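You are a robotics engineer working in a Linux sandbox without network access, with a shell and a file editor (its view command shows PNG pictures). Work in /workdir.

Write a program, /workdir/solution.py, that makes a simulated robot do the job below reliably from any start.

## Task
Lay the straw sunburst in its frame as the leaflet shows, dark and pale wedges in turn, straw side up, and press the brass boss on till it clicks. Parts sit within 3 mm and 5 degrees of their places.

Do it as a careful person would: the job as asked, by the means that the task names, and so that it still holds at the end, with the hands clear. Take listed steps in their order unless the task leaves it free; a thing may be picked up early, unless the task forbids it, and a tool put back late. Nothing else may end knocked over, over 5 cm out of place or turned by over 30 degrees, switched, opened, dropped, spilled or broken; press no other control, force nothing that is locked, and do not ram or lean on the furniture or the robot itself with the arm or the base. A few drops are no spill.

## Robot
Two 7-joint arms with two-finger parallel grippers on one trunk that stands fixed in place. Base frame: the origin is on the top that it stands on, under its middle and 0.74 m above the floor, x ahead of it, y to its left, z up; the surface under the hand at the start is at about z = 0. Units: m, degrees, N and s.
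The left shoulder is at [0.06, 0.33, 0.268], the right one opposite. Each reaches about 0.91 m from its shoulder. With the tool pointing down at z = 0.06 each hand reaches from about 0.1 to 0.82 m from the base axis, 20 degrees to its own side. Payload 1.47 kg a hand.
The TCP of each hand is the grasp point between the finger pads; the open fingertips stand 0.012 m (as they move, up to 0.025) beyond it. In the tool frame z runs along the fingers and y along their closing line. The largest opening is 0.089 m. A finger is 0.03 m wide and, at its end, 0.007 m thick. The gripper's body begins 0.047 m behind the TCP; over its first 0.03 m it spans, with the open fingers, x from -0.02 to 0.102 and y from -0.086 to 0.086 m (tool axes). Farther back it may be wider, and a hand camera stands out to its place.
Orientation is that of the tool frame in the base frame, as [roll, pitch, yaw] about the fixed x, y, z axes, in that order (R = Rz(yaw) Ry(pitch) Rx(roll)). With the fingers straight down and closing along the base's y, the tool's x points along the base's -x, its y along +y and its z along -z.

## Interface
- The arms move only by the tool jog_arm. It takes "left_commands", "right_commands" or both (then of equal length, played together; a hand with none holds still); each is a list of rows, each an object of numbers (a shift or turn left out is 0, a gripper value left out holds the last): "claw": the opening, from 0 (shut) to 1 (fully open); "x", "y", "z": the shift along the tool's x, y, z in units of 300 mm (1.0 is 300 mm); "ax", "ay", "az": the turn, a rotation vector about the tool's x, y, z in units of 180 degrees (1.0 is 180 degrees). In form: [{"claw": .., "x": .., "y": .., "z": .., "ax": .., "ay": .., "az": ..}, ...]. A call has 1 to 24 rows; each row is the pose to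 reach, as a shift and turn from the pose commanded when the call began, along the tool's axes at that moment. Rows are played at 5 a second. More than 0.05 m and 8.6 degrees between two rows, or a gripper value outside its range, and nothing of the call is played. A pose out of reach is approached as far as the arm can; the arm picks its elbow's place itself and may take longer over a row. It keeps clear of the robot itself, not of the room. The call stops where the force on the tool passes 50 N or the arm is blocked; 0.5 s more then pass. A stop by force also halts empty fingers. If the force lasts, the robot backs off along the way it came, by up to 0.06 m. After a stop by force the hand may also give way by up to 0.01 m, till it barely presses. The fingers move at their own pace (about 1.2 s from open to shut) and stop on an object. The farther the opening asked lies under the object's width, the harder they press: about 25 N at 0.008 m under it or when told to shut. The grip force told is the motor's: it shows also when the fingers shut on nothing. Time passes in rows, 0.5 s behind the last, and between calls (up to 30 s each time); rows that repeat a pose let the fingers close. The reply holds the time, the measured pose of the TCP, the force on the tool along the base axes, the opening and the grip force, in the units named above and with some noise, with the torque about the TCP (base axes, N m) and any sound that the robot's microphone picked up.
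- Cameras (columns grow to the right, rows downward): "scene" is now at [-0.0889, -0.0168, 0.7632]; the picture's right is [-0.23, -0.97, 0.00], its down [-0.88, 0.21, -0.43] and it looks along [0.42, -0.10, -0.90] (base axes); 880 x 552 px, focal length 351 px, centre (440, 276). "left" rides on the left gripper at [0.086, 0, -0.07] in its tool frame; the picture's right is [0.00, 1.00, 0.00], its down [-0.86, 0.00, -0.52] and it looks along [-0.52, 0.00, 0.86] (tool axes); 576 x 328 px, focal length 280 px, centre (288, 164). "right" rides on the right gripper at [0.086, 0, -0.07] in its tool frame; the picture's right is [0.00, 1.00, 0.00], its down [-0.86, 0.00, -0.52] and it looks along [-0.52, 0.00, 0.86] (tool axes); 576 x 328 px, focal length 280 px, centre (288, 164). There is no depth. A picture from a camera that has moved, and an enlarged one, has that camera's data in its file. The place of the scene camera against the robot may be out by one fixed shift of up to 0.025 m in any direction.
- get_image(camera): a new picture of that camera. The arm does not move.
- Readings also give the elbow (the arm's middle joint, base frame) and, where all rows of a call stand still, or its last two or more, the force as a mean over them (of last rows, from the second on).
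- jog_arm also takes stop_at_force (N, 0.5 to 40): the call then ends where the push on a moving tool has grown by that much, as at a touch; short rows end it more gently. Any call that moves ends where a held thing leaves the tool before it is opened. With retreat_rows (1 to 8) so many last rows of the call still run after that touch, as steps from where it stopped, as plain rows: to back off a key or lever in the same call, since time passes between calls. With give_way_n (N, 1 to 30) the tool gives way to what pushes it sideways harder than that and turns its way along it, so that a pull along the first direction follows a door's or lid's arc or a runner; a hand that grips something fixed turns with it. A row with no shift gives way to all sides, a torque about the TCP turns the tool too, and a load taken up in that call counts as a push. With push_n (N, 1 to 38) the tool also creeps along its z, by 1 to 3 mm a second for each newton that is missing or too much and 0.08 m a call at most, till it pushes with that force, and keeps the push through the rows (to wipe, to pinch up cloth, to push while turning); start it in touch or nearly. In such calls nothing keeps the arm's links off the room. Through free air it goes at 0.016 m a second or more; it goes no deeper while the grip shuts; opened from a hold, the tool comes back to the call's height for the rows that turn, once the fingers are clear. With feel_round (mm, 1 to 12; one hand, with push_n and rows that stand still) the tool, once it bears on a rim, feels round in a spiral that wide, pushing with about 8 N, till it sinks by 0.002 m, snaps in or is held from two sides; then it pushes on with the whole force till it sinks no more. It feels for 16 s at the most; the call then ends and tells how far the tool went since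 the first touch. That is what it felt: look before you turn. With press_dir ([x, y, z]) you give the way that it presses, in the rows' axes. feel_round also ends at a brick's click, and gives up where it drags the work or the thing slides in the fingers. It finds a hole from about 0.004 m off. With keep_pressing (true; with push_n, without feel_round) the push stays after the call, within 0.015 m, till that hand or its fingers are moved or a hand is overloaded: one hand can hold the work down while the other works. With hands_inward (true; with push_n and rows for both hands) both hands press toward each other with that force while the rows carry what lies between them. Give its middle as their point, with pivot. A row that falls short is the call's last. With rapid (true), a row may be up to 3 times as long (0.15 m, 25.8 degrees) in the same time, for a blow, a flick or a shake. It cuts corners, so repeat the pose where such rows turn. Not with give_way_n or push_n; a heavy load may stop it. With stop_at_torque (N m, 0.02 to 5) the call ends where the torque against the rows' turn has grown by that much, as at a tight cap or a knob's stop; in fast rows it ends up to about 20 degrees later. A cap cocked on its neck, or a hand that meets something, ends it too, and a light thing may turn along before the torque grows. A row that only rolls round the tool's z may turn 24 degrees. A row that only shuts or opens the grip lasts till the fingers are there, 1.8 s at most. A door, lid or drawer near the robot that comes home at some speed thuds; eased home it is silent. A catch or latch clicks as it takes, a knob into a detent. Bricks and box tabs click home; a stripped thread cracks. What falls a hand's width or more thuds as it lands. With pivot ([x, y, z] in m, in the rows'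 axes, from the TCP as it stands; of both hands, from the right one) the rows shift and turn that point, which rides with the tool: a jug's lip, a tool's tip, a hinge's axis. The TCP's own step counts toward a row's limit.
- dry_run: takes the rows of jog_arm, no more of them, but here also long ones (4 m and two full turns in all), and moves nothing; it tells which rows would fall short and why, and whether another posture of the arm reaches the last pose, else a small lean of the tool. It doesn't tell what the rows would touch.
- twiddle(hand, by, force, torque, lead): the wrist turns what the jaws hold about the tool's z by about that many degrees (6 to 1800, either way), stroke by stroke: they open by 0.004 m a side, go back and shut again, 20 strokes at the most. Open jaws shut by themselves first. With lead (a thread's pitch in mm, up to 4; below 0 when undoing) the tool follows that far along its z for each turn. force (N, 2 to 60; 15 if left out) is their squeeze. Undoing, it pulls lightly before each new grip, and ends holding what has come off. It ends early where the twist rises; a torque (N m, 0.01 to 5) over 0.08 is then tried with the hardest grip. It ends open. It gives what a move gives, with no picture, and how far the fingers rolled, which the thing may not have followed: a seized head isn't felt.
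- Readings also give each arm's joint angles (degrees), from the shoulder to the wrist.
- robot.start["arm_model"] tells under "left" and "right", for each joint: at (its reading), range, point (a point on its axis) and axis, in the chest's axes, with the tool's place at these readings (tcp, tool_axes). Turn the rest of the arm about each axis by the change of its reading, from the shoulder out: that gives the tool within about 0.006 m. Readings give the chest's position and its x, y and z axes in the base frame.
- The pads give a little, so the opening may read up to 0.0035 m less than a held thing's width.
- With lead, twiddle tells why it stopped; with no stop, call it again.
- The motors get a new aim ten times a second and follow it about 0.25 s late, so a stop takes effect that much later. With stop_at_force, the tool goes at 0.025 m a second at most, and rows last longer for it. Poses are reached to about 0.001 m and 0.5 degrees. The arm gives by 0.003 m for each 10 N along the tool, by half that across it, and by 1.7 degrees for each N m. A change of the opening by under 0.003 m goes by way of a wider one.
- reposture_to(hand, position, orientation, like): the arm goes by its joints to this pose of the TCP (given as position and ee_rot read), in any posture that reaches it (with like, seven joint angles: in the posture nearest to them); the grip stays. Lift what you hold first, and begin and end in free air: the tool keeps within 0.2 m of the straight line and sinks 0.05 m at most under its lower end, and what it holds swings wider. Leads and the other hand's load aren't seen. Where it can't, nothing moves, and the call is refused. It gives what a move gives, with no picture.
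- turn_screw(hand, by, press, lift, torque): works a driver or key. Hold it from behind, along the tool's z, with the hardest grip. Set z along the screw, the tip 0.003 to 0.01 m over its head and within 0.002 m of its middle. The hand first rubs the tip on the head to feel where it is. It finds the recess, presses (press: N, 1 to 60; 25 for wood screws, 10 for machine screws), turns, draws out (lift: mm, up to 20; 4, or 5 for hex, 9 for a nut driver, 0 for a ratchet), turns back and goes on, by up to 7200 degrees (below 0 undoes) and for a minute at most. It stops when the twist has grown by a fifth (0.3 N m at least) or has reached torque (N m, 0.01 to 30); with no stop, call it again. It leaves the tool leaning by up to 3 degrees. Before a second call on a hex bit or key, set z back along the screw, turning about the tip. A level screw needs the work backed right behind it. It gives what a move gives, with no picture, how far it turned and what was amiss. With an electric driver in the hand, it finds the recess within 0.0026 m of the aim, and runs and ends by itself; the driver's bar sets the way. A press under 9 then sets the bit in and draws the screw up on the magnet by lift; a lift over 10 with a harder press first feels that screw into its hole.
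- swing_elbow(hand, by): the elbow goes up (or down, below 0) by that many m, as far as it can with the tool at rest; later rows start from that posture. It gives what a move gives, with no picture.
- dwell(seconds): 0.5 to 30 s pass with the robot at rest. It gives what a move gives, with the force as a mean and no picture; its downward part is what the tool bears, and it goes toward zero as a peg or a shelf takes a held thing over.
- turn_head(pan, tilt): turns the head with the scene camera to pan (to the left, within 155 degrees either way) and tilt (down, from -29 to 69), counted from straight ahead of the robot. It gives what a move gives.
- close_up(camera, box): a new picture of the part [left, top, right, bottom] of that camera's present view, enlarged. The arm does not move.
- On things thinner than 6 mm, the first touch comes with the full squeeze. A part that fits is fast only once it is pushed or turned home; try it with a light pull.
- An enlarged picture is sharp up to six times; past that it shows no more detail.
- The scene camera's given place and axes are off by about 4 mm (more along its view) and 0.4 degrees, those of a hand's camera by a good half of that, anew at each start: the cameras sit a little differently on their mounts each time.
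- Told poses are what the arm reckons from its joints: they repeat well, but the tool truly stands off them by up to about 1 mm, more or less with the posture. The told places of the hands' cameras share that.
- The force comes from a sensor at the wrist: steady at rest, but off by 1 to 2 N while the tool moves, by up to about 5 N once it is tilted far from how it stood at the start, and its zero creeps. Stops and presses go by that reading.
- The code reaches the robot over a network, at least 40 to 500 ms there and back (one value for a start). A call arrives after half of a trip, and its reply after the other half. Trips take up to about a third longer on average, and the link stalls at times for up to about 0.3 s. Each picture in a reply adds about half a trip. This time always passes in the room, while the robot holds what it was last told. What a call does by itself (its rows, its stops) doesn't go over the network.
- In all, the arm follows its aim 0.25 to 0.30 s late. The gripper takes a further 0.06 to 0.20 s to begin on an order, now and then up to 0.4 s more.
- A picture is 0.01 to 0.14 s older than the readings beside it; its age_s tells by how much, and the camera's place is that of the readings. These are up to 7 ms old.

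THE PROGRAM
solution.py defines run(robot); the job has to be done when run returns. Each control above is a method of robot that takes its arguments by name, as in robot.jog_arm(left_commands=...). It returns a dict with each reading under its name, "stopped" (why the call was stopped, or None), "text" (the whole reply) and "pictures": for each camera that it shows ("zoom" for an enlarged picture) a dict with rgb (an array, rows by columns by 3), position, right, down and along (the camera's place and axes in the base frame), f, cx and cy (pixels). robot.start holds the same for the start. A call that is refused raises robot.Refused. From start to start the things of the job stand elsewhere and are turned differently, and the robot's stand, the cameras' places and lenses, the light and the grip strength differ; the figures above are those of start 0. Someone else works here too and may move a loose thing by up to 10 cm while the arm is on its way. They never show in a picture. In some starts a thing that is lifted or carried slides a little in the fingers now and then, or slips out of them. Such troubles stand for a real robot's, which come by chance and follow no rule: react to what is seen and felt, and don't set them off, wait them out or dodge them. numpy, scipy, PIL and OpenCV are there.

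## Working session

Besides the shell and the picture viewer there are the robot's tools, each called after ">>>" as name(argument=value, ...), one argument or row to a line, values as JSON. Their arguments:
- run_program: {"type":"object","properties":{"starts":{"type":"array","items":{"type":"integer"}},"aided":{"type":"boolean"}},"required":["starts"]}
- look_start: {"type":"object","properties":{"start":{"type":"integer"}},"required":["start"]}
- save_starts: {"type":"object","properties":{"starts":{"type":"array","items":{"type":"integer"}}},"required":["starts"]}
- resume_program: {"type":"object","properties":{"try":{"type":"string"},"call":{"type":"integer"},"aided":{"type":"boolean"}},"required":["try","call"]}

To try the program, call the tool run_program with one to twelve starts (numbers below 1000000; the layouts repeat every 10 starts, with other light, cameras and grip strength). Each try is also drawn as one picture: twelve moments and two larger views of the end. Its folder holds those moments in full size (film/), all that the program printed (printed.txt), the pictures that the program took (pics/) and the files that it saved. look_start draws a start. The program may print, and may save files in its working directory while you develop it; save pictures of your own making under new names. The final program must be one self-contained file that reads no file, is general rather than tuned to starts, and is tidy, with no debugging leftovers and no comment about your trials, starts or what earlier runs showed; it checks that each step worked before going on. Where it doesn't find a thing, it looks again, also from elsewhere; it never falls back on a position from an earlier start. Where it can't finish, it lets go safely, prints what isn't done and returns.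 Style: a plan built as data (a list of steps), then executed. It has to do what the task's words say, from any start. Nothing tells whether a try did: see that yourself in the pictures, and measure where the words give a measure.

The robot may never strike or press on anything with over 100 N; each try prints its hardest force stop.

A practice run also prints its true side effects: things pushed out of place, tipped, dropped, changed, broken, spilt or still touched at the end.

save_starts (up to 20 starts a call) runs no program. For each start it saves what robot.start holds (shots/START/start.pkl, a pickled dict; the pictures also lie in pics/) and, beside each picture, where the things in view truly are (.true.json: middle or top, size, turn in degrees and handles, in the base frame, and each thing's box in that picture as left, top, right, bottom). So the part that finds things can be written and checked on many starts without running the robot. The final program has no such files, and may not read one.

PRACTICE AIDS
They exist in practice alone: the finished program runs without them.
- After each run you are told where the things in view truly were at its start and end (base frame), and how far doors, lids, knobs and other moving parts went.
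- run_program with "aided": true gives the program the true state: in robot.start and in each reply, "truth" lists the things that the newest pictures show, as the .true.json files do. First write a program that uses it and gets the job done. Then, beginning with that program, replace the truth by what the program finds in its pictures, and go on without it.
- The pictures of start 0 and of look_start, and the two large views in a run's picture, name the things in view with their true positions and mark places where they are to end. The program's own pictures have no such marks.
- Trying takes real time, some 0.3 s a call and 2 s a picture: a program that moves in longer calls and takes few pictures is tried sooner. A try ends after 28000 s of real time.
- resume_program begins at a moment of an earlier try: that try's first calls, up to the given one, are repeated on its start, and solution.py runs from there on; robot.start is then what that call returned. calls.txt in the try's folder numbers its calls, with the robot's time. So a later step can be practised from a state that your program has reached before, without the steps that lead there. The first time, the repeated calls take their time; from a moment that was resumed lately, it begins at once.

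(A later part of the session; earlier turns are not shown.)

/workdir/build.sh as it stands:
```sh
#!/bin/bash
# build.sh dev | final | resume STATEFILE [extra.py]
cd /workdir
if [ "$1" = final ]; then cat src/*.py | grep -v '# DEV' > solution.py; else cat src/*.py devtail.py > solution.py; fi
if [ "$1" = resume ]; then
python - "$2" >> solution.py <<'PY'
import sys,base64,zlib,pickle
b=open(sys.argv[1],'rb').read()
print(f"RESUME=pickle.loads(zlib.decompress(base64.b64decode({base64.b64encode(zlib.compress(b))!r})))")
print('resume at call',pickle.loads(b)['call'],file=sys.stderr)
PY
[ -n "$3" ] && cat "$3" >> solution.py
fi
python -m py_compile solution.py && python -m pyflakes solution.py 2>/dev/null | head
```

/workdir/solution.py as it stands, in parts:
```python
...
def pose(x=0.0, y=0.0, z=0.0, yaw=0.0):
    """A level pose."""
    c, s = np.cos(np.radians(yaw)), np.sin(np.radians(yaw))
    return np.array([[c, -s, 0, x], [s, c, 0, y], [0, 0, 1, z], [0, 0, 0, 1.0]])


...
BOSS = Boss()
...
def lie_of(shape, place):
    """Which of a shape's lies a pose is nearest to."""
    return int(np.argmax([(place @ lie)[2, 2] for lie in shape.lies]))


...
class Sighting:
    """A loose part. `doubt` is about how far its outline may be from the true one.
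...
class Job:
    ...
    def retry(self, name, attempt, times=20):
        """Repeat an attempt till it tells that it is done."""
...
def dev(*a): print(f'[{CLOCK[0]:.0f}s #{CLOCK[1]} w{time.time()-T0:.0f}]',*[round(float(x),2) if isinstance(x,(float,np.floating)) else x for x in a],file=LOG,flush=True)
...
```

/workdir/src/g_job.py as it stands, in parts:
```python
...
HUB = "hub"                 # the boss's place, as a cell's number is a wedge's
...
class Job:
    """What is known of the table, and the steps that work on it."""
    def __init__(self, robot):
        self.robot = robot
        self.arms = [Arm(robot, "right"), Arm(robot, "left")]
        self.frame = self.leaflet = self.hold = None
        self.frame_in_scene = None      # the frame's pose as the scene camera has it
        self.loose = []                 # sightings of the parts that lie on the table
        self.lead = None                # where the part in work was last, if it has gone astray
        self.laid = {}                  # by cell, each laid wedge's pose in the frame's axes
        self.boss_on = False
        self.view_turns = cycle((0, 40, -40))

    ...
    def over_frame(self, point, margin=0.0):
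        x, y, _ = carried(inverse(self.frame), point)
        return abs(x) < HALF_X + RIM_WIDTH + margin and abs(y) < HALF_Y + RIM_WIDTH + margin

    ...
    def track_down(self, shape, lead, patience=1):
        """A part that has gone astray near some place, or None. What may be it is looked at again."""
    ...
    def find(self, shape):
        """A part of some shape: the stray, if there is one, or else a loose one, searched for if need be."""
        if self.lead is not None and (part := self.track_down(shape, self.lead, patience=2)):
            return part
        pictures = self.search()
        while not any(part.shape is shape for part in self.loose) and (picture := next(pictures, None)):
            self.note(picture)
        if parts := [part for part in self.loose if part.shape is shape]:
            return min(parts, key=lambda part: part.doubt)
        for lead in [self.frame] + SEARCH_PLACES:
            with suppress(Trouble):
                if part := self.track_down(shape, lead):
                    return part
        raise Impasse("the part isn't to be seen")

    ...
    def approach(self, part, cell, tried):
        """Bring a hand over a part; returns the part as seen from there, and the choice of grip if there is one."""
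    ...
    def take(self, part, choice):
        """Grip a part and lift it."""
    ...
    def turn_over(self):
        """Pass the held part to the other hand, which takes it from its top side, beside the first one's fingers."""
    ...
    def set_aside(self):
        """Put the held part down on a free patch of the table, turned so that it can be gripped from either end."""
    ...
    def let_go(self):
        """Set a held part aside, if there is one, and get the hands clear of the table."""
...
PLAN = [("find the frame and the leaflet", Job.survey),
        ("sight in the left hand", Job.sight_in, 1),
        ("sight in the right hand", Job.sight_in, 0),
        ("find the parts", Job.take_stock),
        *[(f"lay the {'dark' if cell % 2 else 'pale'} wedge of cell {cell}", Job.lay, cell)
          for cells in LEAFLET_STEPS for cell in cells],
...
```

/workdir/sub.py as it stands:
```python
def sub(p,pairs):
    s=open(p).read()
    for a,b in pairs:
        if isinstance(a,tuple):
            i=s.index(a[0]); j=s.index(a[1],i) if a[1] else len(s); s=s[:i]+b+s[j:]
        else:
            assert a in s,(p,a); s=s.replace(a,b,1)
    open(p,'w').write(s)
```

View /workdir/tmp/a.png

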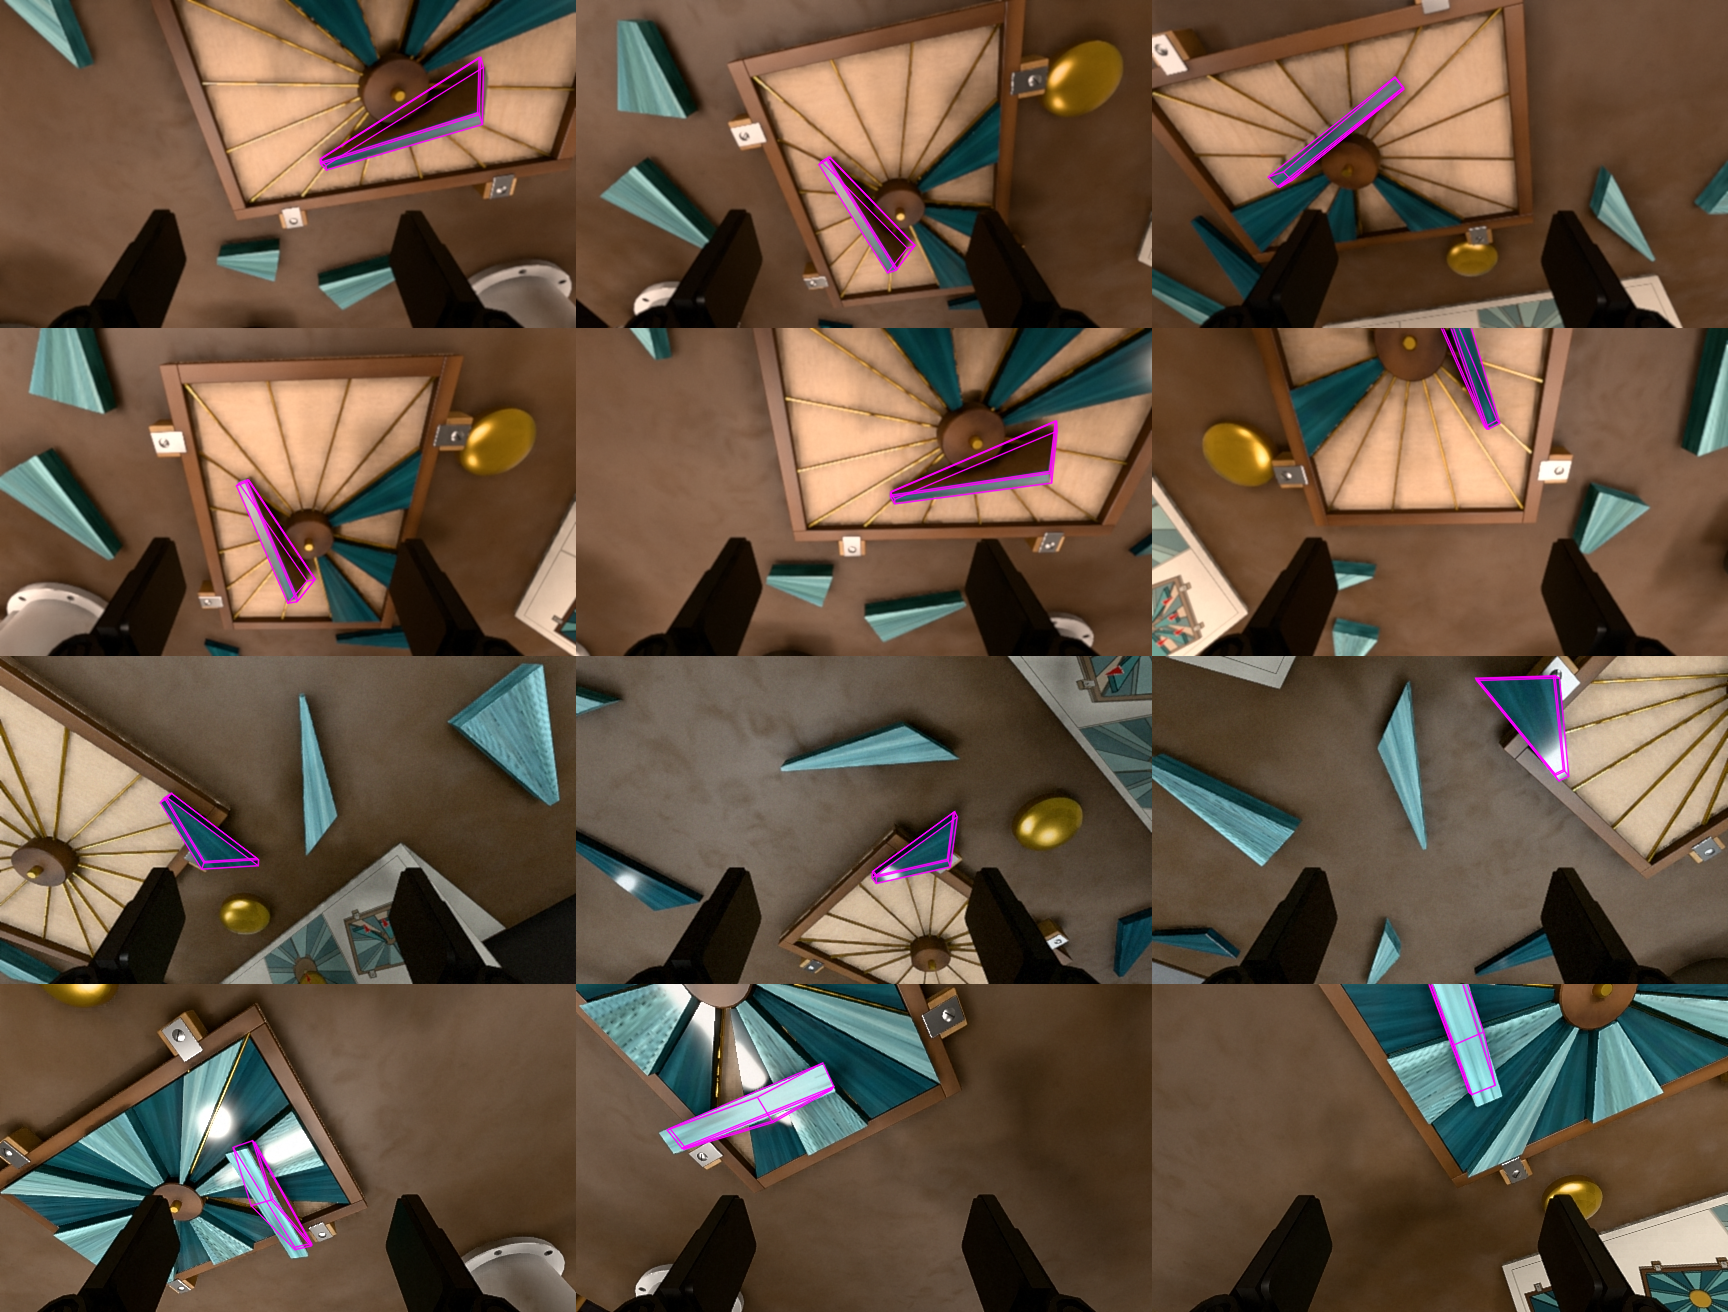

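```bash
cd /workdir && export OMP_NUM_THREADS=1 && cat > tmp/e.py <<'E'
from sub import sub
sub('src/g_job.py',[
('''        self.laid = {}  ''','''        self.lost = {}                  # by shape, where a part fell over the frame and wasn't found
        self.laid = {}  '''),
('''        if self.lead is not None and (part := self.track_down(shape, self.lead, patience=2)):
            return part
''','''        lead = self.lost.pop(shape, None) if self.lead is None else self.lead
        if lead is not None:
            if part := self.track_down(shape, lead, patience=2):
                return part
            if self.over_frame(lead[:3, 3], 0.02):
                self.lost[shape] = lead
'''),
])
E
PYTHONPATH=. python tmp/e.py
cat > x3.py <<'E'

def flip_boss(job):
    global UPRIGHT
    job.let_go()
    part=job.find(BOSS); part,choice=job.approach(part,HUB,[]); job.take(part,choice)
    UPRIGHT=1
    try: job.turn_over()
    finally: UPRIGHT=0
    job.set_aside(); dev('FLIPPED')
    if RNG.random()<0.5:
        job.loose.append(Sighting(BOSS,pose(*job.lead[:2,3]),0.002)); job.lead=None; dev('NO LEAD')
PLAN[4:]=[("flip",flip_boss),("put the boss on", Job.set_boss),("press", Job.press_boss),("clear the hands", Job.clear_hands)]
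E
./build.sh dev && cat x3.py >> solution.py
```

```text
(no output)
```

>>> run_program(
  starts=[114,112,105,101,107],
  aided=true,
)

```text
start 114: the program ran to its end; ended at 116 s after 53 calls; force stops 0; side effects: none; picture: runs/026_start114/film.png
truly, at the start (base frame, m): thick pale wedge middle [0.237, -0.398, 0.009], turned 164.0 degrees; thin dark wedge middle [0.392, -0.392, 0.005], turned -178.0 degrees; thick pale wedge middle [0.505, -0.008, 0.009], turned -30.0 degrees; thick pale wedge middle [0.512, 0.185, 0.009], turned -176.0 degrees; thin dark wedge middle [0.572, 0.332, 0.005], turned 148.0 degrees; thick pale wedge middle [0.577, -0.347, 0.009], turned 175.0 degrees; thin dark wedge middle [0.406, -0.279, 0.005], turned 6.0 degrees; thick pale wedge middle [0.301, 0.322, 0.009], turned 4.0 degrees; thin dark wedge middle [0.105, 0.127, 0.005], turned 11.0 degrees; thick pale wedge middle [0.401, -0.525, 0.009], turned -12.0 degrees; thin dark wedge middle [0.379, 0.201, 0.005], turned -139.0 degrees; thick pale wedge middle [0.645, -0.483, 0.009], turned 9.0 degrees; thin dark wedge middle [0.209, -0.102, 0.005], turned -119.0 degrees; thick pale wedge middle [0.412, 0.087, 0.009], turned 177.0 degrees; brass boss middle [0.524, -0.146, 0.009], turned 97.0 degrees; sunburst leaflet middle [0.686, -0.037, 0.133], turned -92.0 degrees
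truly, at the end (base frame, m): thin dark wedge middle [0.203, 0.447, 0.005], turned 8.0 degrees; thick pale wedge middle [0.237, -0.398, 0.009], turned 164.0 degrees; thin dark wedge middle [0.392, -0.392, 0.005], turned -178.0 degrees; thick pale wedge middle [0.505, -0.008, 0.009], turned -30.0 degrees; thin dark wedge middle [0.15, -0.556, 0.005], turned -30.0 degrees; thick pale wedge middle [0.512, 0.185, 0.009], turned -176.0 degrees; thin dark wedge middle [0.572, 0.332, 0.005], turned 148.0 degrees; thick pale wedge middle [0.577, -0.347, 0.009], turned 175.0 degrees; thin dark wedge middle [0.406, -0.279, 0.005], turned 6.0 degrees; thick pale wedge middle [0.301, 0.322, 0.009], turned 4.0 degrees; thin dark wedge middle [0.105, 0.127, 0.005], turned 11.0 degrees; thick pale wedge middle [0.401, -0.525, 0.009], turned -12.0 degrees; thin dark wedge middle [0.379, 0.201, 0.005], turned -139.0 degrees; thick pale wedge middle [0.645, -0.483, 0.009], turned 9.0 degrees; thin dark wedge middle [0.209, -0.102, 0.005], turned -119.0 degrees; thick pale wedge middle [0.412, 0.087, 0.009], turned 177.0 degrees
Stopped: the right arm stopped short (stopped in row 8 (right hand): the held thing left the tool; the commanded pose is now the measured one). Not done: flip; put the boss on; press; clear the hands.

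start 112: the program ran to its end; ended at 164 s after 71 calls; force stops 0; side effects: none; picture: runs/026_start112/film.png
truly, at the start (base frame, m): thin dark wedge middle [0.23, 0.275, 0.005], turned 107.0 degrees; thick pale wedge middle [0.331, -0.641, 0.009], turned 62.0 degrees; thin dark wedge middle [0.447, -0.58, 0.005], turned 93.0 degrees; thick pale wedge middle [0.484, 0.014, 0.009], turned -39.0 degrees; thin dark wedge middle [0.556, -0.577, 0.005], turned 105.0 degrees; thick pale wedge middle [0.196, -0.21, 0.009], turned -70.0 degrees; thin dark wedge middle [0.532, 0.232, 0.005], turned -166.0 degrees; thick pale wedge middle [0.352, -0.385, 0.009], turned -26.0 degrees; thin dark wedge middle [0.505, -0.379, 0.005], turned 52.0 degrees; thick pale wedge middle [0.586, 0.131, 0.009], turned 174.0 degrees; thin dark wedge middle [0.244, 0.114, 0.005], turned -103.0 degrees; thick pale wedge middle [0.289, -0.531, 0.009], turned -7.0 degrees; thin dark wedge middle [0.553, 0.336, 0.005], turned -150.0 degrees; thick pale wedge middle [0.467, -0.707, 0.009], turned 70.0 degrees; thin dark wedge middle [0.232, -0.393, 0.005], turned 62.0 degrees; thick pale wedge middle [0.37, 0.226, 0.009], turned -75.0 degrees
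truly, at the end (base frame, m): thin dark wedge middle [0.23, 0.275, 0.005], turned 107.0 degrees; thick pale wedge middle [0.331, -0.641, 0.009], turned 62.0 degrees; thin dark wedge middle [0.447, -0.58, 0.005], turned 93.0 degrees; thick pale wedge middle [0.484, 0.014, 0.009], turned -39.0 degrees; thin dark wedge middle [0.556, -0.577, 0.005], turned 105.0 degrees; thick pale wedge middle [0.196, -0.21, 0.009], turned -70.0 degrees; thin dark wedge middle [0.532, 0.232, 0.005], turned -166.0 degrees; thick pale wedge middle [0.352, -0.385, 0.009], turned -26.0 degrees; thin dark wedge middle [0.505, -0.379, 0.005], turned 52.0 degrees; thick pale wedge middle [0.586, 0.131, 0.009], turned 174.0 degrees; thin dark wedge middle [0.244, 0.114, 0.005], turned -103.0 degrees; thick pale wedge middle [0.289, -0.531, 0.009], turned -7.0 degrees; thin dark wedge middle [0.553, 0.336, 0.005], turned -150.0 degrees; thick pale wedge middle [0.467, -0.707, 0.009], turned 70.0 degrees; thin dark wedge middle [0.232, -0.393, 0.005], turned 62.0 degrees; thick pale wedge middle [0.37, 0.226, 0.009], turned -75.0 degrees
Stopped: the left arm stopped short (stopped in row 9 (left hand): the force on the tool changed by as much as was asked (hand on the other arm); the commanded pose now lies on the row's line, as far along as the tool got). Not done: flip; put the boss on; press; clear the hands.

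start 105: the program ran to its end; ended at 102 s after 51 calls; force stops 0; side effects: none; picture: runs/026_start105/film.png
truly, at the start (base frame, m): thin dark wedge middle [0.329, 0.205, 0.005], turned 7.0 degrees; thick pale wedge middle [0.139, -0.168, 0.009], turned 114.0 degrees; thick pale wedge middle [0.468, 0.038, 0.009], turned -148.0 degrees; thin dark wedge middle [0.442, -0.573, 0.005], turned 159.0 degrees; thick pale wedge middle [0.193, -0.041, 0.009], turned -109.0 degrees; thin dark wedge middle [0.572, 0.298, 0.005], turned -154.0 degrees; thick pale wedge middle [0.503, -0.464, 0.009], turned 17.0 degrees; thin dark wedge middle [0.452, -0.373, 0.005], turned 2.0 degrees; thick pale wedge middle [0.461, 0.167, 0.009], turned -111.0 degrees; thin dark wedge middle [0.226, 0.058, 0.005], turned -177.0 degrees; thin dark wedge middle [0.396, 0.33, 0.005], turned -171.0 degrees; thick pale wedge middle [0.621, -0.557, 0.009], turned -32.0 degrees; thin dark wedge middle [0.24, -0.42, 0.005], turned 91.0 degrees; thick pale wedge middle [0.247, 0.31, 0.009], turned 47.0 degrees; brass boss middle [0.495, -0.112, 0.009], turned -144.0 degrees; sunburst leaflet middle [0.678, -0.114, 0.133], turned -86.0 degrees
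truly, at the end (base frame, m): thin dark wedge middle [0.329, 0.205, 0.005], turned 7.0 degrees; thick pale wedge middle [0.139, -0.168, 0.009], turned 114.0 degrees; thin dark wedge middle [0.216, -0.658, 0.005], turned 38.0 degrees; thick pale wedge middle [0.468, 0.038, 0.009], turned -148.0 degrees; thin dark wedge middle [0.442, -0.573, 0.005], turned 159.0 degrees; thick pale wedge middle [0.193, -0.041, 0.009], turned -109.0 degrees; thin dark wedge middle [0.572, 0.298, 0.005], turned -154.0 degrees; thick pale wedge middle [0.503, -0.464, 0.009], turned 17.0 degrees; thin dark wedge middle [0.452, -0.373, 0.005], turned 2.0 degrees; thick pale wedge middle [0.461, 0.167, 0.009], turned -111.0 degrees; thin dark wedge middle [0.226, 0.058, 0.005], turned -177.0 degrees; thick pale wedge middle [0.207, -0.524, 0.009], turned 170.0 degrees; thin dark wedge middle [0.396, 0.33, 0.005], turned -171.0 degrees; thick pale wedge middle [0.621, -0.557, 0.009], turned -32.0 degrees; thin dark wedge middle [0.24, -0.42, 0.005], turned 91.0 degrees; thick pale wedge middle [0.247, 0.31, 0.009], turned 47.0 degrees
Stopped: the right arm stopped short (stopped in row 4 (right hand): the held thing left the tool; the commanded pose is now the measured one). Not done: flip; put the boss on; press; clear the hands.

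start 101: the program ran to its end; ended at 135 s after 63 calls; force stops 1, the hardest at 50 N; side effects: none; picture: runs/026_start101/film.png
truly, at the start (base frame, m): thin dark wedge middle [0.406, 0.158, 0.005], turned 82.0 degrees; thick pale wedge middle [0.533, -0.636, 0.009], turned 38.0 degrees; thin dark wedge middle [0.493, -0.49, 0.005], turned -1.0 degrees; thick pale wedge middle [0.461, -0.024, 0.009], turned -55.0 degrees; thick pale wedge middle [0.352, 0.03, 0.009], turned 31.0 degrees; thin dark wedge middle [0.448, 0.274, 0.005], turned -5.0 degrees; thick pale wedge middle [0.41, -0.413, 0.009], turned 0.0 degrees; thin dark wedge middle [0.103, -0.198, 0.005], turned -149.0 degrees; thick pale wedge middle [0.533, 0.179, 0.009], turned 164.0 degrees; thin dark wedge middle [0.129, -0.055, 0.005], turned -133.0 degrees; thick pale wedge middle [0.219, -0.347, 0.009], turned -170.0 degrees; thin dark wedge middle [0.385, 0.393, 0.005], turned 104.0 degrees; thick pale wedge middle [0.374, -0.612, 0.009], turned 0.0 degrees; thin dark wedge middle [0.391, -0.336, 0.005], turned 34.0 degrees; thick pale wedge middle [0.198, 0.33, 0.009], turned -120.0 degrees; brass boss middle [0.462, -0.24, 0.009], turned 160.0 degrees
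truly, at the end (base frame, m): thin dark wedge middle [0.406, 0.158, 0.005], turned 82.0 degrees; thick pale wedge middle [0.533, -0.636, 0.009], turned 38.0 degrees; thin dark wedge middle [0.493, -0.49, 0.005], turned -1.0 degrees; thick pale wedge middle [0.461, -0.024, 0.009], turned -55.0 degrees; thin dark wedge middle [0.248, -0.535, 0.005], turned -153.0 degrees; thick pale wedge middle [0.352, 0.029, 0.009], turned 31.0 degrees; thin dark wedge middle [0.448, 0.274, 0.005], turned -5.0 degrees; thick pale wedge middle [0.41, -0.413, 0.009], turned 0.0 degrees; thin dark wedge middle [0.103, -0.198, 0.005], turned -149.0 degrees; thick pale wedge middle [0.533, 0.179, 0.009], turned 164.0 degrees; thin dark wedge middle [0.129, -0.055, 0.005], turned -133.0 degrees; thick pale wedge middle [0.219, -0.347, 0.009], turned -170.0 degrees; thin dark wedge middle [0.385, 0.393, 0.005], turned 104.0 degrees; thick pale wedge middle [0.374, -0.612, 0.009], turned 0.0 degrees; thin dark wedge middle [0.391, -0.336, 0.005], turned 34.0 degrees; thick pale wedge middle [0.198, 0.33, 0.009], turned -120.0 degrees
Stopped: the right arm stopped short (stopped in row 6 (left hand): the force on the tool passed its limit at 50 N (the readings are from after the stop) (hand on the other arm); the commanded pose is now the measured one). Not done: flip; put the boss on; press; clear the hands.

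start 107: the program ran to its end; ended at 320 s after 160 calls; force stops 0; side effects: none; picture: runs/026_start107/film.png
truly, at the start (base frame, m): thin dark wedge middle [0.116, 0.124, 0.005], turned 147.0 degrees; thick pale wedge middle [0.152, -0.217, 0.009], turned 26.0 degrees; thick pale wedge middle [0.501, -0.035, 0.009], turned 136.0 degrees; thin dark wedge middle [0.4, -0.551, 0.005], turned 28.0 degrees; thick pale wedge middle [0.384, -0.012, 0.009], turned -175.0 degrees; thin dark wedge middle [0.492, 0.279, 0.005], turned -64.0 degrees; thick pale wedge middle [0.562, -0.517, 0.009], turned 76.0 degrees; thin dark wedge middle [0.389, -0.386, 0.005], turned -31.0 degrees; thick pale wedge middle [0.384, 0.269, 0.009], turned 83.0 degrees; thin dark wedge middle [0.32, 0.13, 0.005], turned 148.0 degrees; thick pale wedge middle [0.487, -0.69, 0.009], turned 81.0 degrees; thin dark wedge middle [0.469, 0.148, 0.005], turned -169.0 degrees; thick pale wedge middle [0.125, -0.58, 0.009], turned 61.0 degrees; thin dark wedge middle [0.225, -0.438, 0.005], turned 90.0 degrees; thick pale wedge middle [0.181, 0.242, 0.009], turned -11.0 degrees; brass boss middle [0.481, -0.202, 0.009], turned -51.0 degrees
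truly, at the end (base frame, m): thin dark wedge middle [0.116, 0.124, 0.005], turned 147.0 degrees; thick pale wedge middle [0.152, -0.217, 0.009], turned 26.0 degrees; thin dark wedge middle [0.327, -0.683, 0.005], turned -79.0 degrees; thick pale wedge middle [0.501, -0.035, 0.009], turned 136.0 degrees; thin dark wedge middle [0.4, -0.551, 0.005], turned 28.0 degrees; thick pale wedge middle [0.384, -0.012, 0.009], turned -175.0 degrees; thin dark wedge middle [0.492, 0.279, 0.005], turned -64.0 degrees; thick pale wedge middle [0.562, -0.517, 0.009], turned 76.0 degrees; thin dark wedge middle [0.389, -0.386, 0.005], turned -31.0 degrees; thick pale wedge middle [0.384, 0.269, 0.009], turned 83.0 degrees; thin dark wedge middle [0.32, 0.13, 0.005], turned 148.0 degrees; thick pale wedge middle [0.487, -0.69, 0.009], turned 81.0 degrees; thin dark wedge middle [0.469, 0.148, 0.005], turned -169.0 degrees; thick pale wedge middle [0.125, -0.58, 0.009], turned 61.0 degrees; thin dark wedge middle [0.225, -0.438, 0.005], turned 90.0 degrees; thick pale wedge middle [0.181, 0.242, 0.009], turned -11.0 degrees
The boss: it isn't where it was.
The sunburst is laid and the boss has clicked home.
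```

```bash
cd /workdir; for s in 114 112 105 101; do echo "== $s"; grep -v "stock\|  dry\| no \|frame \|choices\|calibrated\|^ \|^$\|Traceback" runs/026_start$s/log.txt | cut -c1-260 | head -12; done; echo == 107; grep "turn over\|taken\|FLIP\|LEAD\|gripped\|traced\|boss\|put down" runs/026_start107/log.txt | cut -c1-240; sed -n 1,195p src/e_arm.py
```

```text
== 114
[88s #37 w167] chosen lay 0.0 (150, 0) grip [  0.     0.   -24.47] open 12.0 twist -120.61
[92s #39 w175] fit 0.88 64 [-0.17  0.45 -0.    0.    0.   -0.64] []
[92s #40 w176] chosen lay 0.0 (150, 0) grip [  0.     0.   -24.47] open 12.0 twist -132.11
[102s #46 w192] gripped 54.0 54.1 [ 0.38 -0.    0.17 -0.1   0.2   0.06] [  15.8   24.3    5.8  122.2   -4.    33.7 -129.4]
[105s #49 w200] turn over 0 0.0 [340.31  49.33 160.23 -87.82 -23.25 -23.59] [340.  80. 160.  90.   0.   0.]
[108s #50 w205]   >> jog_arm heard: thud
[108s #50 w205]   >> jog_arm stopped in row 8 (right hand): the held thing left the tool; the commanded pose is now the measured one
<run_path>.Trouble: the right arm stopped short (stopped in row 8 (right hand): the held thing left the tool; the commanded pose is now the measured one)
[109s #51 w207] fallen [455.25 -84.65 139.23  -4.74  28.75 -33.67] [ 488.71 -115.19   90.22]
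[116s #53 w219] time {'jog_arm': 127, 'n_jog_arm': 28, 'reposture_to': 44, 'n_reposture_to': 8, 'turn_head': 2, 'n_turn_head': 1, 'get_image': 32, 'n_get_image': 13, 'dry_run': 3, 'n_dry_run': 3} cpu 12 wall start 00:06:33
== 112
[93s #37 w177] chosen lay 0.24 (150, 0) grip [  0.     0.   -24.47] open 12.0 twist -131.37
[98s #39 w187] fit 0.89 65 [-0.26  0.05 -0.    0.    0.    0.47] []
[98s #40 w189] chosen lay 0.36 (150, 0) grip [  0.     0.   -24.47] open 12.0 twist -127.11
[108s #46 w207] gripped 54.0 53.6 [ 0.41 -0.27  0.67  0.2  -0.2  -0.28] [  17.4   25.5    3.9  120.3   -3.4   34.4 -124.9]
[112s #49 w217] turn over 0 0.0 [340.05  49.63 160.08 -87.79 -23.78 -23.82] [340.  80. 160.  90.   0.   0.]
<run_path>.Trouble: the left arm stopped short (stopped in row 9 (left hand): the force on the tool changed by as much as was asked (hand on the other arm); the commanded pose now lies on the row's line, as far along as the tool got)
[141s #62 w290] aside [340.   40.    0.   -0.   -0.  -32.3]
[151s #65 w313] put down 0.03
[164s #71 w332] time {'jog_arm': 221, 'n_jog_arm': 43, 'reposture_to': 59, 'n_reposture_to': 10, 'turn_head': 2, 'n_turn_head': 1, 'get_image': 34, 'n_get_image': 13, 'dry_run': 5, 'n_dry_run': 4} cpu 11 wall start 00:05:58
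== 105
[81s #37 w157] chosen lay 0.0 (0, 0) grip [  0.     0.   -24.47] open 12.0 twist 26.82
[83s #39 w162] fit 0.95 58 [ 1.32  0.23 -0.   -0.    0.    6.46] []
[83s #40 w163] chosen lay 0.45 (0, 0) grip [  0.     0.   -24.47] open 12.0 twist 26.84
[92s #46 w179] gripped 54.0 53.7 [-0.04 -0.22  0.07  0.    0.3  -0.39] [ 13.1  23.2  13.3 124.8  -9.9  32.7  33.6]
[94s #47 w184]   >> jog_arm stopped in row 4 (right hand): the held thing left the tool; the commanded pose is now the measured one
<run_path>.Trouble: the right arm stopped short (stopped in row 4 (right hand): the held thing left the tool; the commanded pose is now the measured one)
[96s #48 w186] fallen [ 495.71 -111.86   42.4     0.1     0.3    -0.29] [ 495.68 -112.03   21.15]
[102s #51 w199] time {'jog_arm': 117, 'n_jog_arm': 27, 'reposture_to': 41, 'n_reposture_to': 8, 'turn_head': 2, 'n_turn_head': 1, 'get_image': 27, 'n_get_image': 13, 'dry_run': 3, 'n_dry_run': 2} cpu 10 wall start 00:05:58
== 101
[82s #37 w163] chosen lay 0.0 (135, 0) grip [  0.     0.   -24.51] open 12.0 twist -126.76
[86s #39 w172] fit 0.74 59 [-0.31 -0.35 -0.    0.    0.   -0.75] []
[86s #40 w173] chosen lay 0.0 (135, 0) grip [  0.     0.   -24.51] open 12.0 twist -118.67
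[95s #46 w189] gripped 53.79 54.0 [-0.09  0.29  0.11  0.2  -0.2   0.05] [  20.5   12.4   -7.5  141.2    3.1   26.6 -120.7]
[98s #49 w198] turn over 0 0.0 [340.23  49.3  159.92 -89.8    0.07   0.39] [340.  80. 160.  90.   0.   0.]
[118s #56 w251] taken 53.81 68.0 [1.5 3.2 1.4] [ 22.5  14.3   4.  149.2 115.   82.2 -75.3] [ 23.4  10.7 -22.7 155.6  92.   93.3 -75.4]
[121s #58 w260]   >> jog_arm heard: thud
[121s #58 w260]   >> jog_arm stops so far: 1, the hardest at 50 N
<run_path>.Trouble: the right arm stopped short (stopped in row 6 (left hand): the force on the tool passed its limit at 50 N (the readings are from after the stop) (hand on the other arm); the commanded pose is now the measured one)
[123s #59 w263]   >> jog_arm stops so far: 1, the hardest at 50 N
[123s #59 w263] fallen [ 336.09   55.3   163.24   42.81  100.24 -101.43] [339.3   65.   161.74]
[127s #60 w268]   >> jog_arm stops so far: 1, the hardest at 50 N
== 107
[81s #33 w157] stock 13 found 2(561,-510,0,75;1.9) 6(494,-29,0,135;2.5) 1(493,274,0,-62;2.1) 6(485,-682,0,82;1.8) 7(466,147,0,-170;1.8) 3(398,-391,0,-31;1.7) 4(385,282,0,82;2.9) 0(378,-13,0,-176;1.8) 5(311,136,0,148;1.7) 2(186,240,0,-11;1.6
[89s #39 w177] stock 17 found 6(496,-31,0,136;3.2) 5(404,-393,0,-30;3.6) 0(377,-12,0,-176;2.3) boss(480,-202,0,2;1.4)
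[99s #46 w197] gripped 54.0 53.6 [-0.35 -0.27 -0.53 -0.1   0.2   0.21] [  8.3  16.3   8.4 135.2  -5.2  28.7  30.9]
[102s #49 w207] turn over 0 0.0 [340.    48.53 159.73 -69.34 -68.82 -69.06] [340.  80. 160.  90.   0.   0.]
[122s #56 w258] taken 54.0 53.6 [ 1.9 -0.4  1.2] [  37.6   14.1  -10.6  149.8  117.    84.8 -164.2] [ 22.9  11.4 -22.2 155.6  92.   94.1 -76.4]
[144s #66 w315] put down -0.81
[149s #69 w321] FLIPPED
[149s #69 w321] NO LEAD
[149s #69 w321] ===== boss
[149s #70 w323] part brass boss [279.07  39.58   0.     0.     0.     0.  ] 2.0
[171s #85 w363] case 1 brass boss
[171s #85 w364] stock 17 found 5(311,136,0,148;1.1) 0(394,245,0,-161;4.8) 0(184,-202,0,132;4.2) 7(468,146,0,-170;2.9) 0(377,-13,0,-176;1.2) 6(493,-29,0,136;1.8) boss(282,39,0,0;0.9)
[171s #85 w368] traced [2.96 2.97 2.96 2.95] [2.87 2.86 2.86 2.86 2.88] [0.63 0.63 0.64 0.62 0.62] 142 lie 1 tilt 0.0 [278.6   39.81  17.  ] -124.9
[171s #85 w368] part brass boss [ 278.6    39.81   17.     83.26 -159.59    0.  ] 1.0
[171s #85 w368] choices right turn over 20
[171s #86 w376] chosen turn over 0.0 (45, 0) grip [0.   0.   6.71] open 12.0 twist 139.29
[193s #94 w400] gripped 53.79 53.2 [-0.05  0.3   0.01  0.   -0.    0.  ] [ 29.2  17.1  28.7 137.1 -17.   28.9 151.8]
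[196s #97 w411] turn over 1 0.0 [340.    49.89 159.94 -69.28 -69.28 -69.28] [340.  80. 160.  90.   0.   0.]
[220s #105 w475] taken 53.79 53.2 [ 1.7 -0.3  1.6] [ -50.8  103.    72.1  127.5 -172.7  -11.8   61.1] [ 23.3  10.8 -22.5 156.   92.3  93.8 -75.5]
[247s #115 w548] put down -0.47
[252s #119 w556] part brass boss [280.73  40.15   0.     0.     0.   147.5 ] 3.0
[268s #126 w581] stock 17 found 5(311,136,0,148;1.1) 7(465,146,0,-170;1.4) 0(376,-13,0,-176;1.4) 1(483,-7,0,-70;4.9) boss(280,40,0,-4;0.7)
[274s #129 w592] stock 17 found 5(310,137,0,148;0.9) 2(185,241,0,-12;3.8) 3(100,133,0,147;3.1) boss(279,40,0,-1;1.3)
[283s #136 w607] gripped 54.0 54.0 [-0.44 -0.12  0.27  0.2  -0.1   0.3 ] [ 47.8  15.1  10.9 137.4  -5.8  27.8  65.6]
[296s #147 w640] boss down 4.46
[298s #148 w645] boss at stopped in row 7 (right hand): it sank and bears again, or is held from two sides; the commanded pose is now the measured one [ 1.03  0.5  27.67  0.11 -0.22 26.83]


# ---------------------------------------------------------------------------------------------
# The arms
# ---------------------------------------------------------------------------------------------

FULL_OPENING = 0.089
DOWN = np.diag([1.0, -1.0, -1.0, 1.0])
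POLE = whole([prism(rectangle(-0.06, 0.09, -0.035, 0.035), 0.07, 0.13), prism(circle(0.055, 12), 0, 0.8)])
ARM_FOOT = prism(circle(0.066, 12), 0, 0.30)
TURNING_PLACES = [(x, y) for x in np.arange(0.25, 0.56, 0.05) for y in np.arange(-0.65, 0.66, 0.05)]


class Trouble(Exception):
    """Something didn't go as planned; the step may be tried again."""


class Impasse(Exception):
    """The job can't be finished."""


def hand_at(x, y, z, heading):
    """A tool pose with the fingers down and the camera standing out toward `heading`."""
    return pose(x, y, z, heading) @ DOWN


def raised(place, by):
    return pose(z=by) @ place


def at_height(place, z):
    return raised(place, z - place[2, 3])


def backed(tool, by):
    """A tool pose drawn back along the fingers."""
    return tool @ pose(z=-by)


def finger_points(opening):
    """Points on the ends of both fingers, in the tool's axes."""
    layers = ((0.0, 0.0072), (0.0075, 0.0072), (0.0075, 0.0145), (0.016, 0.0145), (0.030, 0.0145))
    return np.vstack([stacked(dotted(rectangle(-0.015, 0.015, opening / 2, opening / 2 + thick) * (1, s), 0.003),
                              tip_length(opening) - up) for up, thick in layers for s in (1, -1)])


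def hand_points(opening):
    """Points on the whole hand with its camera and wrist, in the tool's axes."""
    knuckle, finger = max(0.06, 0.042 + opening / 2), opening / 2 + 0.012
    return np.vstack([stacked(dotted(rectangle(-0.016, 0.016, -finger, finger), 0.02), 0.025, -0.01),
                      stacked(dotted(rectangle(-0.022, 0.022, -knuckle, knuckle), 0.03), -0.047, -0.08),
                      stacked(dotted(rectangle(-0.022, 0.104, -0.05, 0.05), 0.03), -0.047, -0.08),
                      stacked(dotted(rectangle(-0.042, 0.104, -0.05, 0.05), 0.03), -0.09, -0.13),
                      stacked(circle(0.055, 12), -0.17, -0.21, -0.25, -0.30)])


def swept(a, b, turn):
    """Poses that lead straight from a to b while turning so far about the vertical."""
    count = int(abs(turn) // 80) + 1
    lean = step_between(pose(yaw=turn) @ a, b) * (0, 0, 0, 1, 1, 1)
    poses = []
    for share in np.arange(1, count + 1) / count:
        place = pose(yaw=turn * share) @ a @ motion(lean * share)
        place[:3, 3] = a[:3, 3] + (b[:3, 3] - a[:3, 3]) * share
        poses.append(place)
    return poses


def in_steps(poses, pace):
    """The way through some poses, cut into rows of at most `pace` metres and 8 degrees."""
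    way = []
    for a, b in zip(poses, poses[1:]):
        step = step_between(a, b)
        count = int(max(np.linalg.norm(step[:3]) / pace, np.linalg.norm(step[3:]) / 8.0)) + 1
        way += [a @ motion(step * k / count) for k in range(1, count + 1)]
    return way


class Arm:
    """One arm with its gripper and camera."""

    REST = hand_at(0.34, 0.0, 0.30, 0.0)
    PARKED, PARK_BEARING = hand_at(0.46, 0.0, 0.38, 0.0), 80.0

    def __init__(self, robot, side):
        self.robot, self.side, self.reading = robot, side, robot.start
        self.sign = 1 if side == "right" else -1
        self.base = pose(*np.add(robot.start["chest position"], robot.start["arm_model"][side]["point"][0])[:2])
        self.mount, self.frame = np.eye(4), None
        self.parked = self.clicked = False

    def read(self, name):
        return np.array(self.reading[f"{self.side}_{name}"], float)

    @property
    def tool(self):
        place = np.eye(4)
        place[:3, :3] = Rotation.from_euler("xyz", self.read("ee_rot"), degrees=True).as_matrix()
        place[:3, 3] = self.read("position")
        return place

    @property
    def opening(self):
        return float(self.read("opening"))

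    def look(self):
        data = self.robot.get_image(camera=self.side)["pictures"][self.side]
        return Picture(data, self.mount, self.tool, self.opening)

    # -- Planning

    def bearing(self, place):
        """The direction in which a pose lies from the arm's base."""
        x, y = place[:2, 3] - self.base[:2, 3]
        return np.degrees(np.arctan2(y, x))

    def twist(self, tool):
        """About the angle that the last joint has at a tool pose."""
        return wrapped(self.bearing(tool) - yaw_of(tool))

    def stretch(self, tool):
        """How far the wrist is from the arm's base at a tool pose."""
        return apart(backed(tool, 0.27), self.base)

    def distance_to(self, tool):
        return np.linalg.norm(self.tool[:3, 3] - tool[:3, 3])

    def may_reach(self, tool):
        """A quick guess, ahead of a dry run."""
        return 0.19 < self.stretch(tool) < 0.82 and abs(self.twist(tool)) < 168

    def route(self, goal, points, obstacles, start=None):
        """Poses that take some points on the tool to a goal clear of obstacles, or None."""
        if start is None:
            start = self.tool
            wound = 360 * round((self.sign * self.read("joint angles")[6] - self.twist(start)) / 360)
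        else:
            wound = 0
        turn = self.bearing(goal) - self.bearing(start) + self.twist(start) + wound - self.twist(goal)

        def margins(poses):
            cloud, wrist = carried_by_each(poses, points), [self.stretch(place) - 0.21 for place in poses]
            return np.array([wrist] + [room_for(cloud, [obstacle]) for obstacle in obstacles]).T

        def ways():
            yield swept(start, goal, turn)
            ends, height = np.array([start[:2, 3], goal[:2, 3]]), (start[2, 3] + goal[2, 3]) / 2
            for spot in sorted(TURNING_PLACES, key=lambda spot: np.linalg.norm(ends - spot, axis=1).sum()):
                before, after = start.copy(), goal.copy()
                before[:3, 3] = after[:3, 3] = (*spot, height)
                yield [before] + swept(before, after, turn) + [goal]

        needed = np.minimum(margins([start, goal]).min(0) - 0.003, 0.025)
        return next((way for way in ways() if (margins(in_steps([start] + way, 0.03)) >= needed).all()), None)

    def can_follow(self, poses, opening):
        try:
            return "every row is in reach" in self.robot.dry_run(**self.rows(poses, opening))["text"]
        except self.robot.Refused:
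            return False

    # -- Moving

    def rows(self, poses, opening):
        rows, turn = [], np.zeros(3)
        for target in poses:
            shift, short = np.split(step_between(self.tool, target), 2)
            turn = short + 360 * unit(short) * round((turn - short) @ unit(short) / 360)
            rows.append(dict(zip(("x", "y", "z", "ax", "ay", "az"), np.r_[shift / 0.3, turn / 180].tolist())))
            if opening is not None:
                rows[-1]["claw"] = float(np.clip(opening / FULL_OPENING, 0.0, 1.0))
        return {f"{self.side}_commands": rows}

    def play(self, poses, opening=None, **options):
        """Run through up to 24 poses; returns why the call was stopped, or None."""
        try:
            self.reading = self.robot.jog_arm(**self.rows(poses, opening), **options)
        except self.robot.Refused as refusal:
            raise Trouble(f"a move was refused ({refusal})") from refusal
        heard = " ".join(re.findall(r"^heard.*", self.reading["text"], re.MULTILINE))
        for sound in re.findall(r"snap|click|pop", heard):
            self.clicked = sound != "pop"
        return self.reading["stopped"]

    def move(self, poses, opening=None, pace=0.04, **options):
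        """Go through some poses, or raise Trouble. Rows that follow a push end short and are made up for."""
        way = in_steps([self.tool] + poses, pace)
        for first in range(0, len(way), 20):
            part = way[first:first + 20]
            stop = self.play(part, opening, **options)
            if not stop and 0.006 < self.distance_to(part[-1]) < 0.02:
                stop = self.play(part[-1:], opening, **options)
            if stop or self.distance_to(part[-1]) > 0.006:
                raise Trouble(f"the {self.side} arm stopped short ({stop})")
```

```bash
cd /workdir && cat > x3.py <<'E'

def flip_boss(job):
    def attempt():
        global UPRIGHT, tool_on
        part=job.find(BOSS)
        if lie_of(BOSS,part.place)==1: return True
        part,choice=job.approach(part,HUB,[]); job.take(part,choice)
        old=tool_on
        UPRIGHT=1; tool_on=lambda s,l,m,h,*a: old(s,l,m,-h,*a)
        try: job.turn_over()
        finally: UPRIGHT=0; tool_on=old
        job.set_aside(); dev('FLIPPED')
        if RNG.random()<0.5:
            job.loose.append(Sighting(BOSS,pose(*job.lead[:2,3]),0.002)); job.lead=None; dev('NO LEAD')
        return True
    job.retry('flip',attempt,4)
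PLAN[4:]=[("flip",flip_boss),("put the boss on", Job.set_boss),("press", Job.press_boss),("clear the hands", Job.clear_hands)]
E
./build.sh dev && cat x3.py >> solution.py
```

```text
(no output)
```

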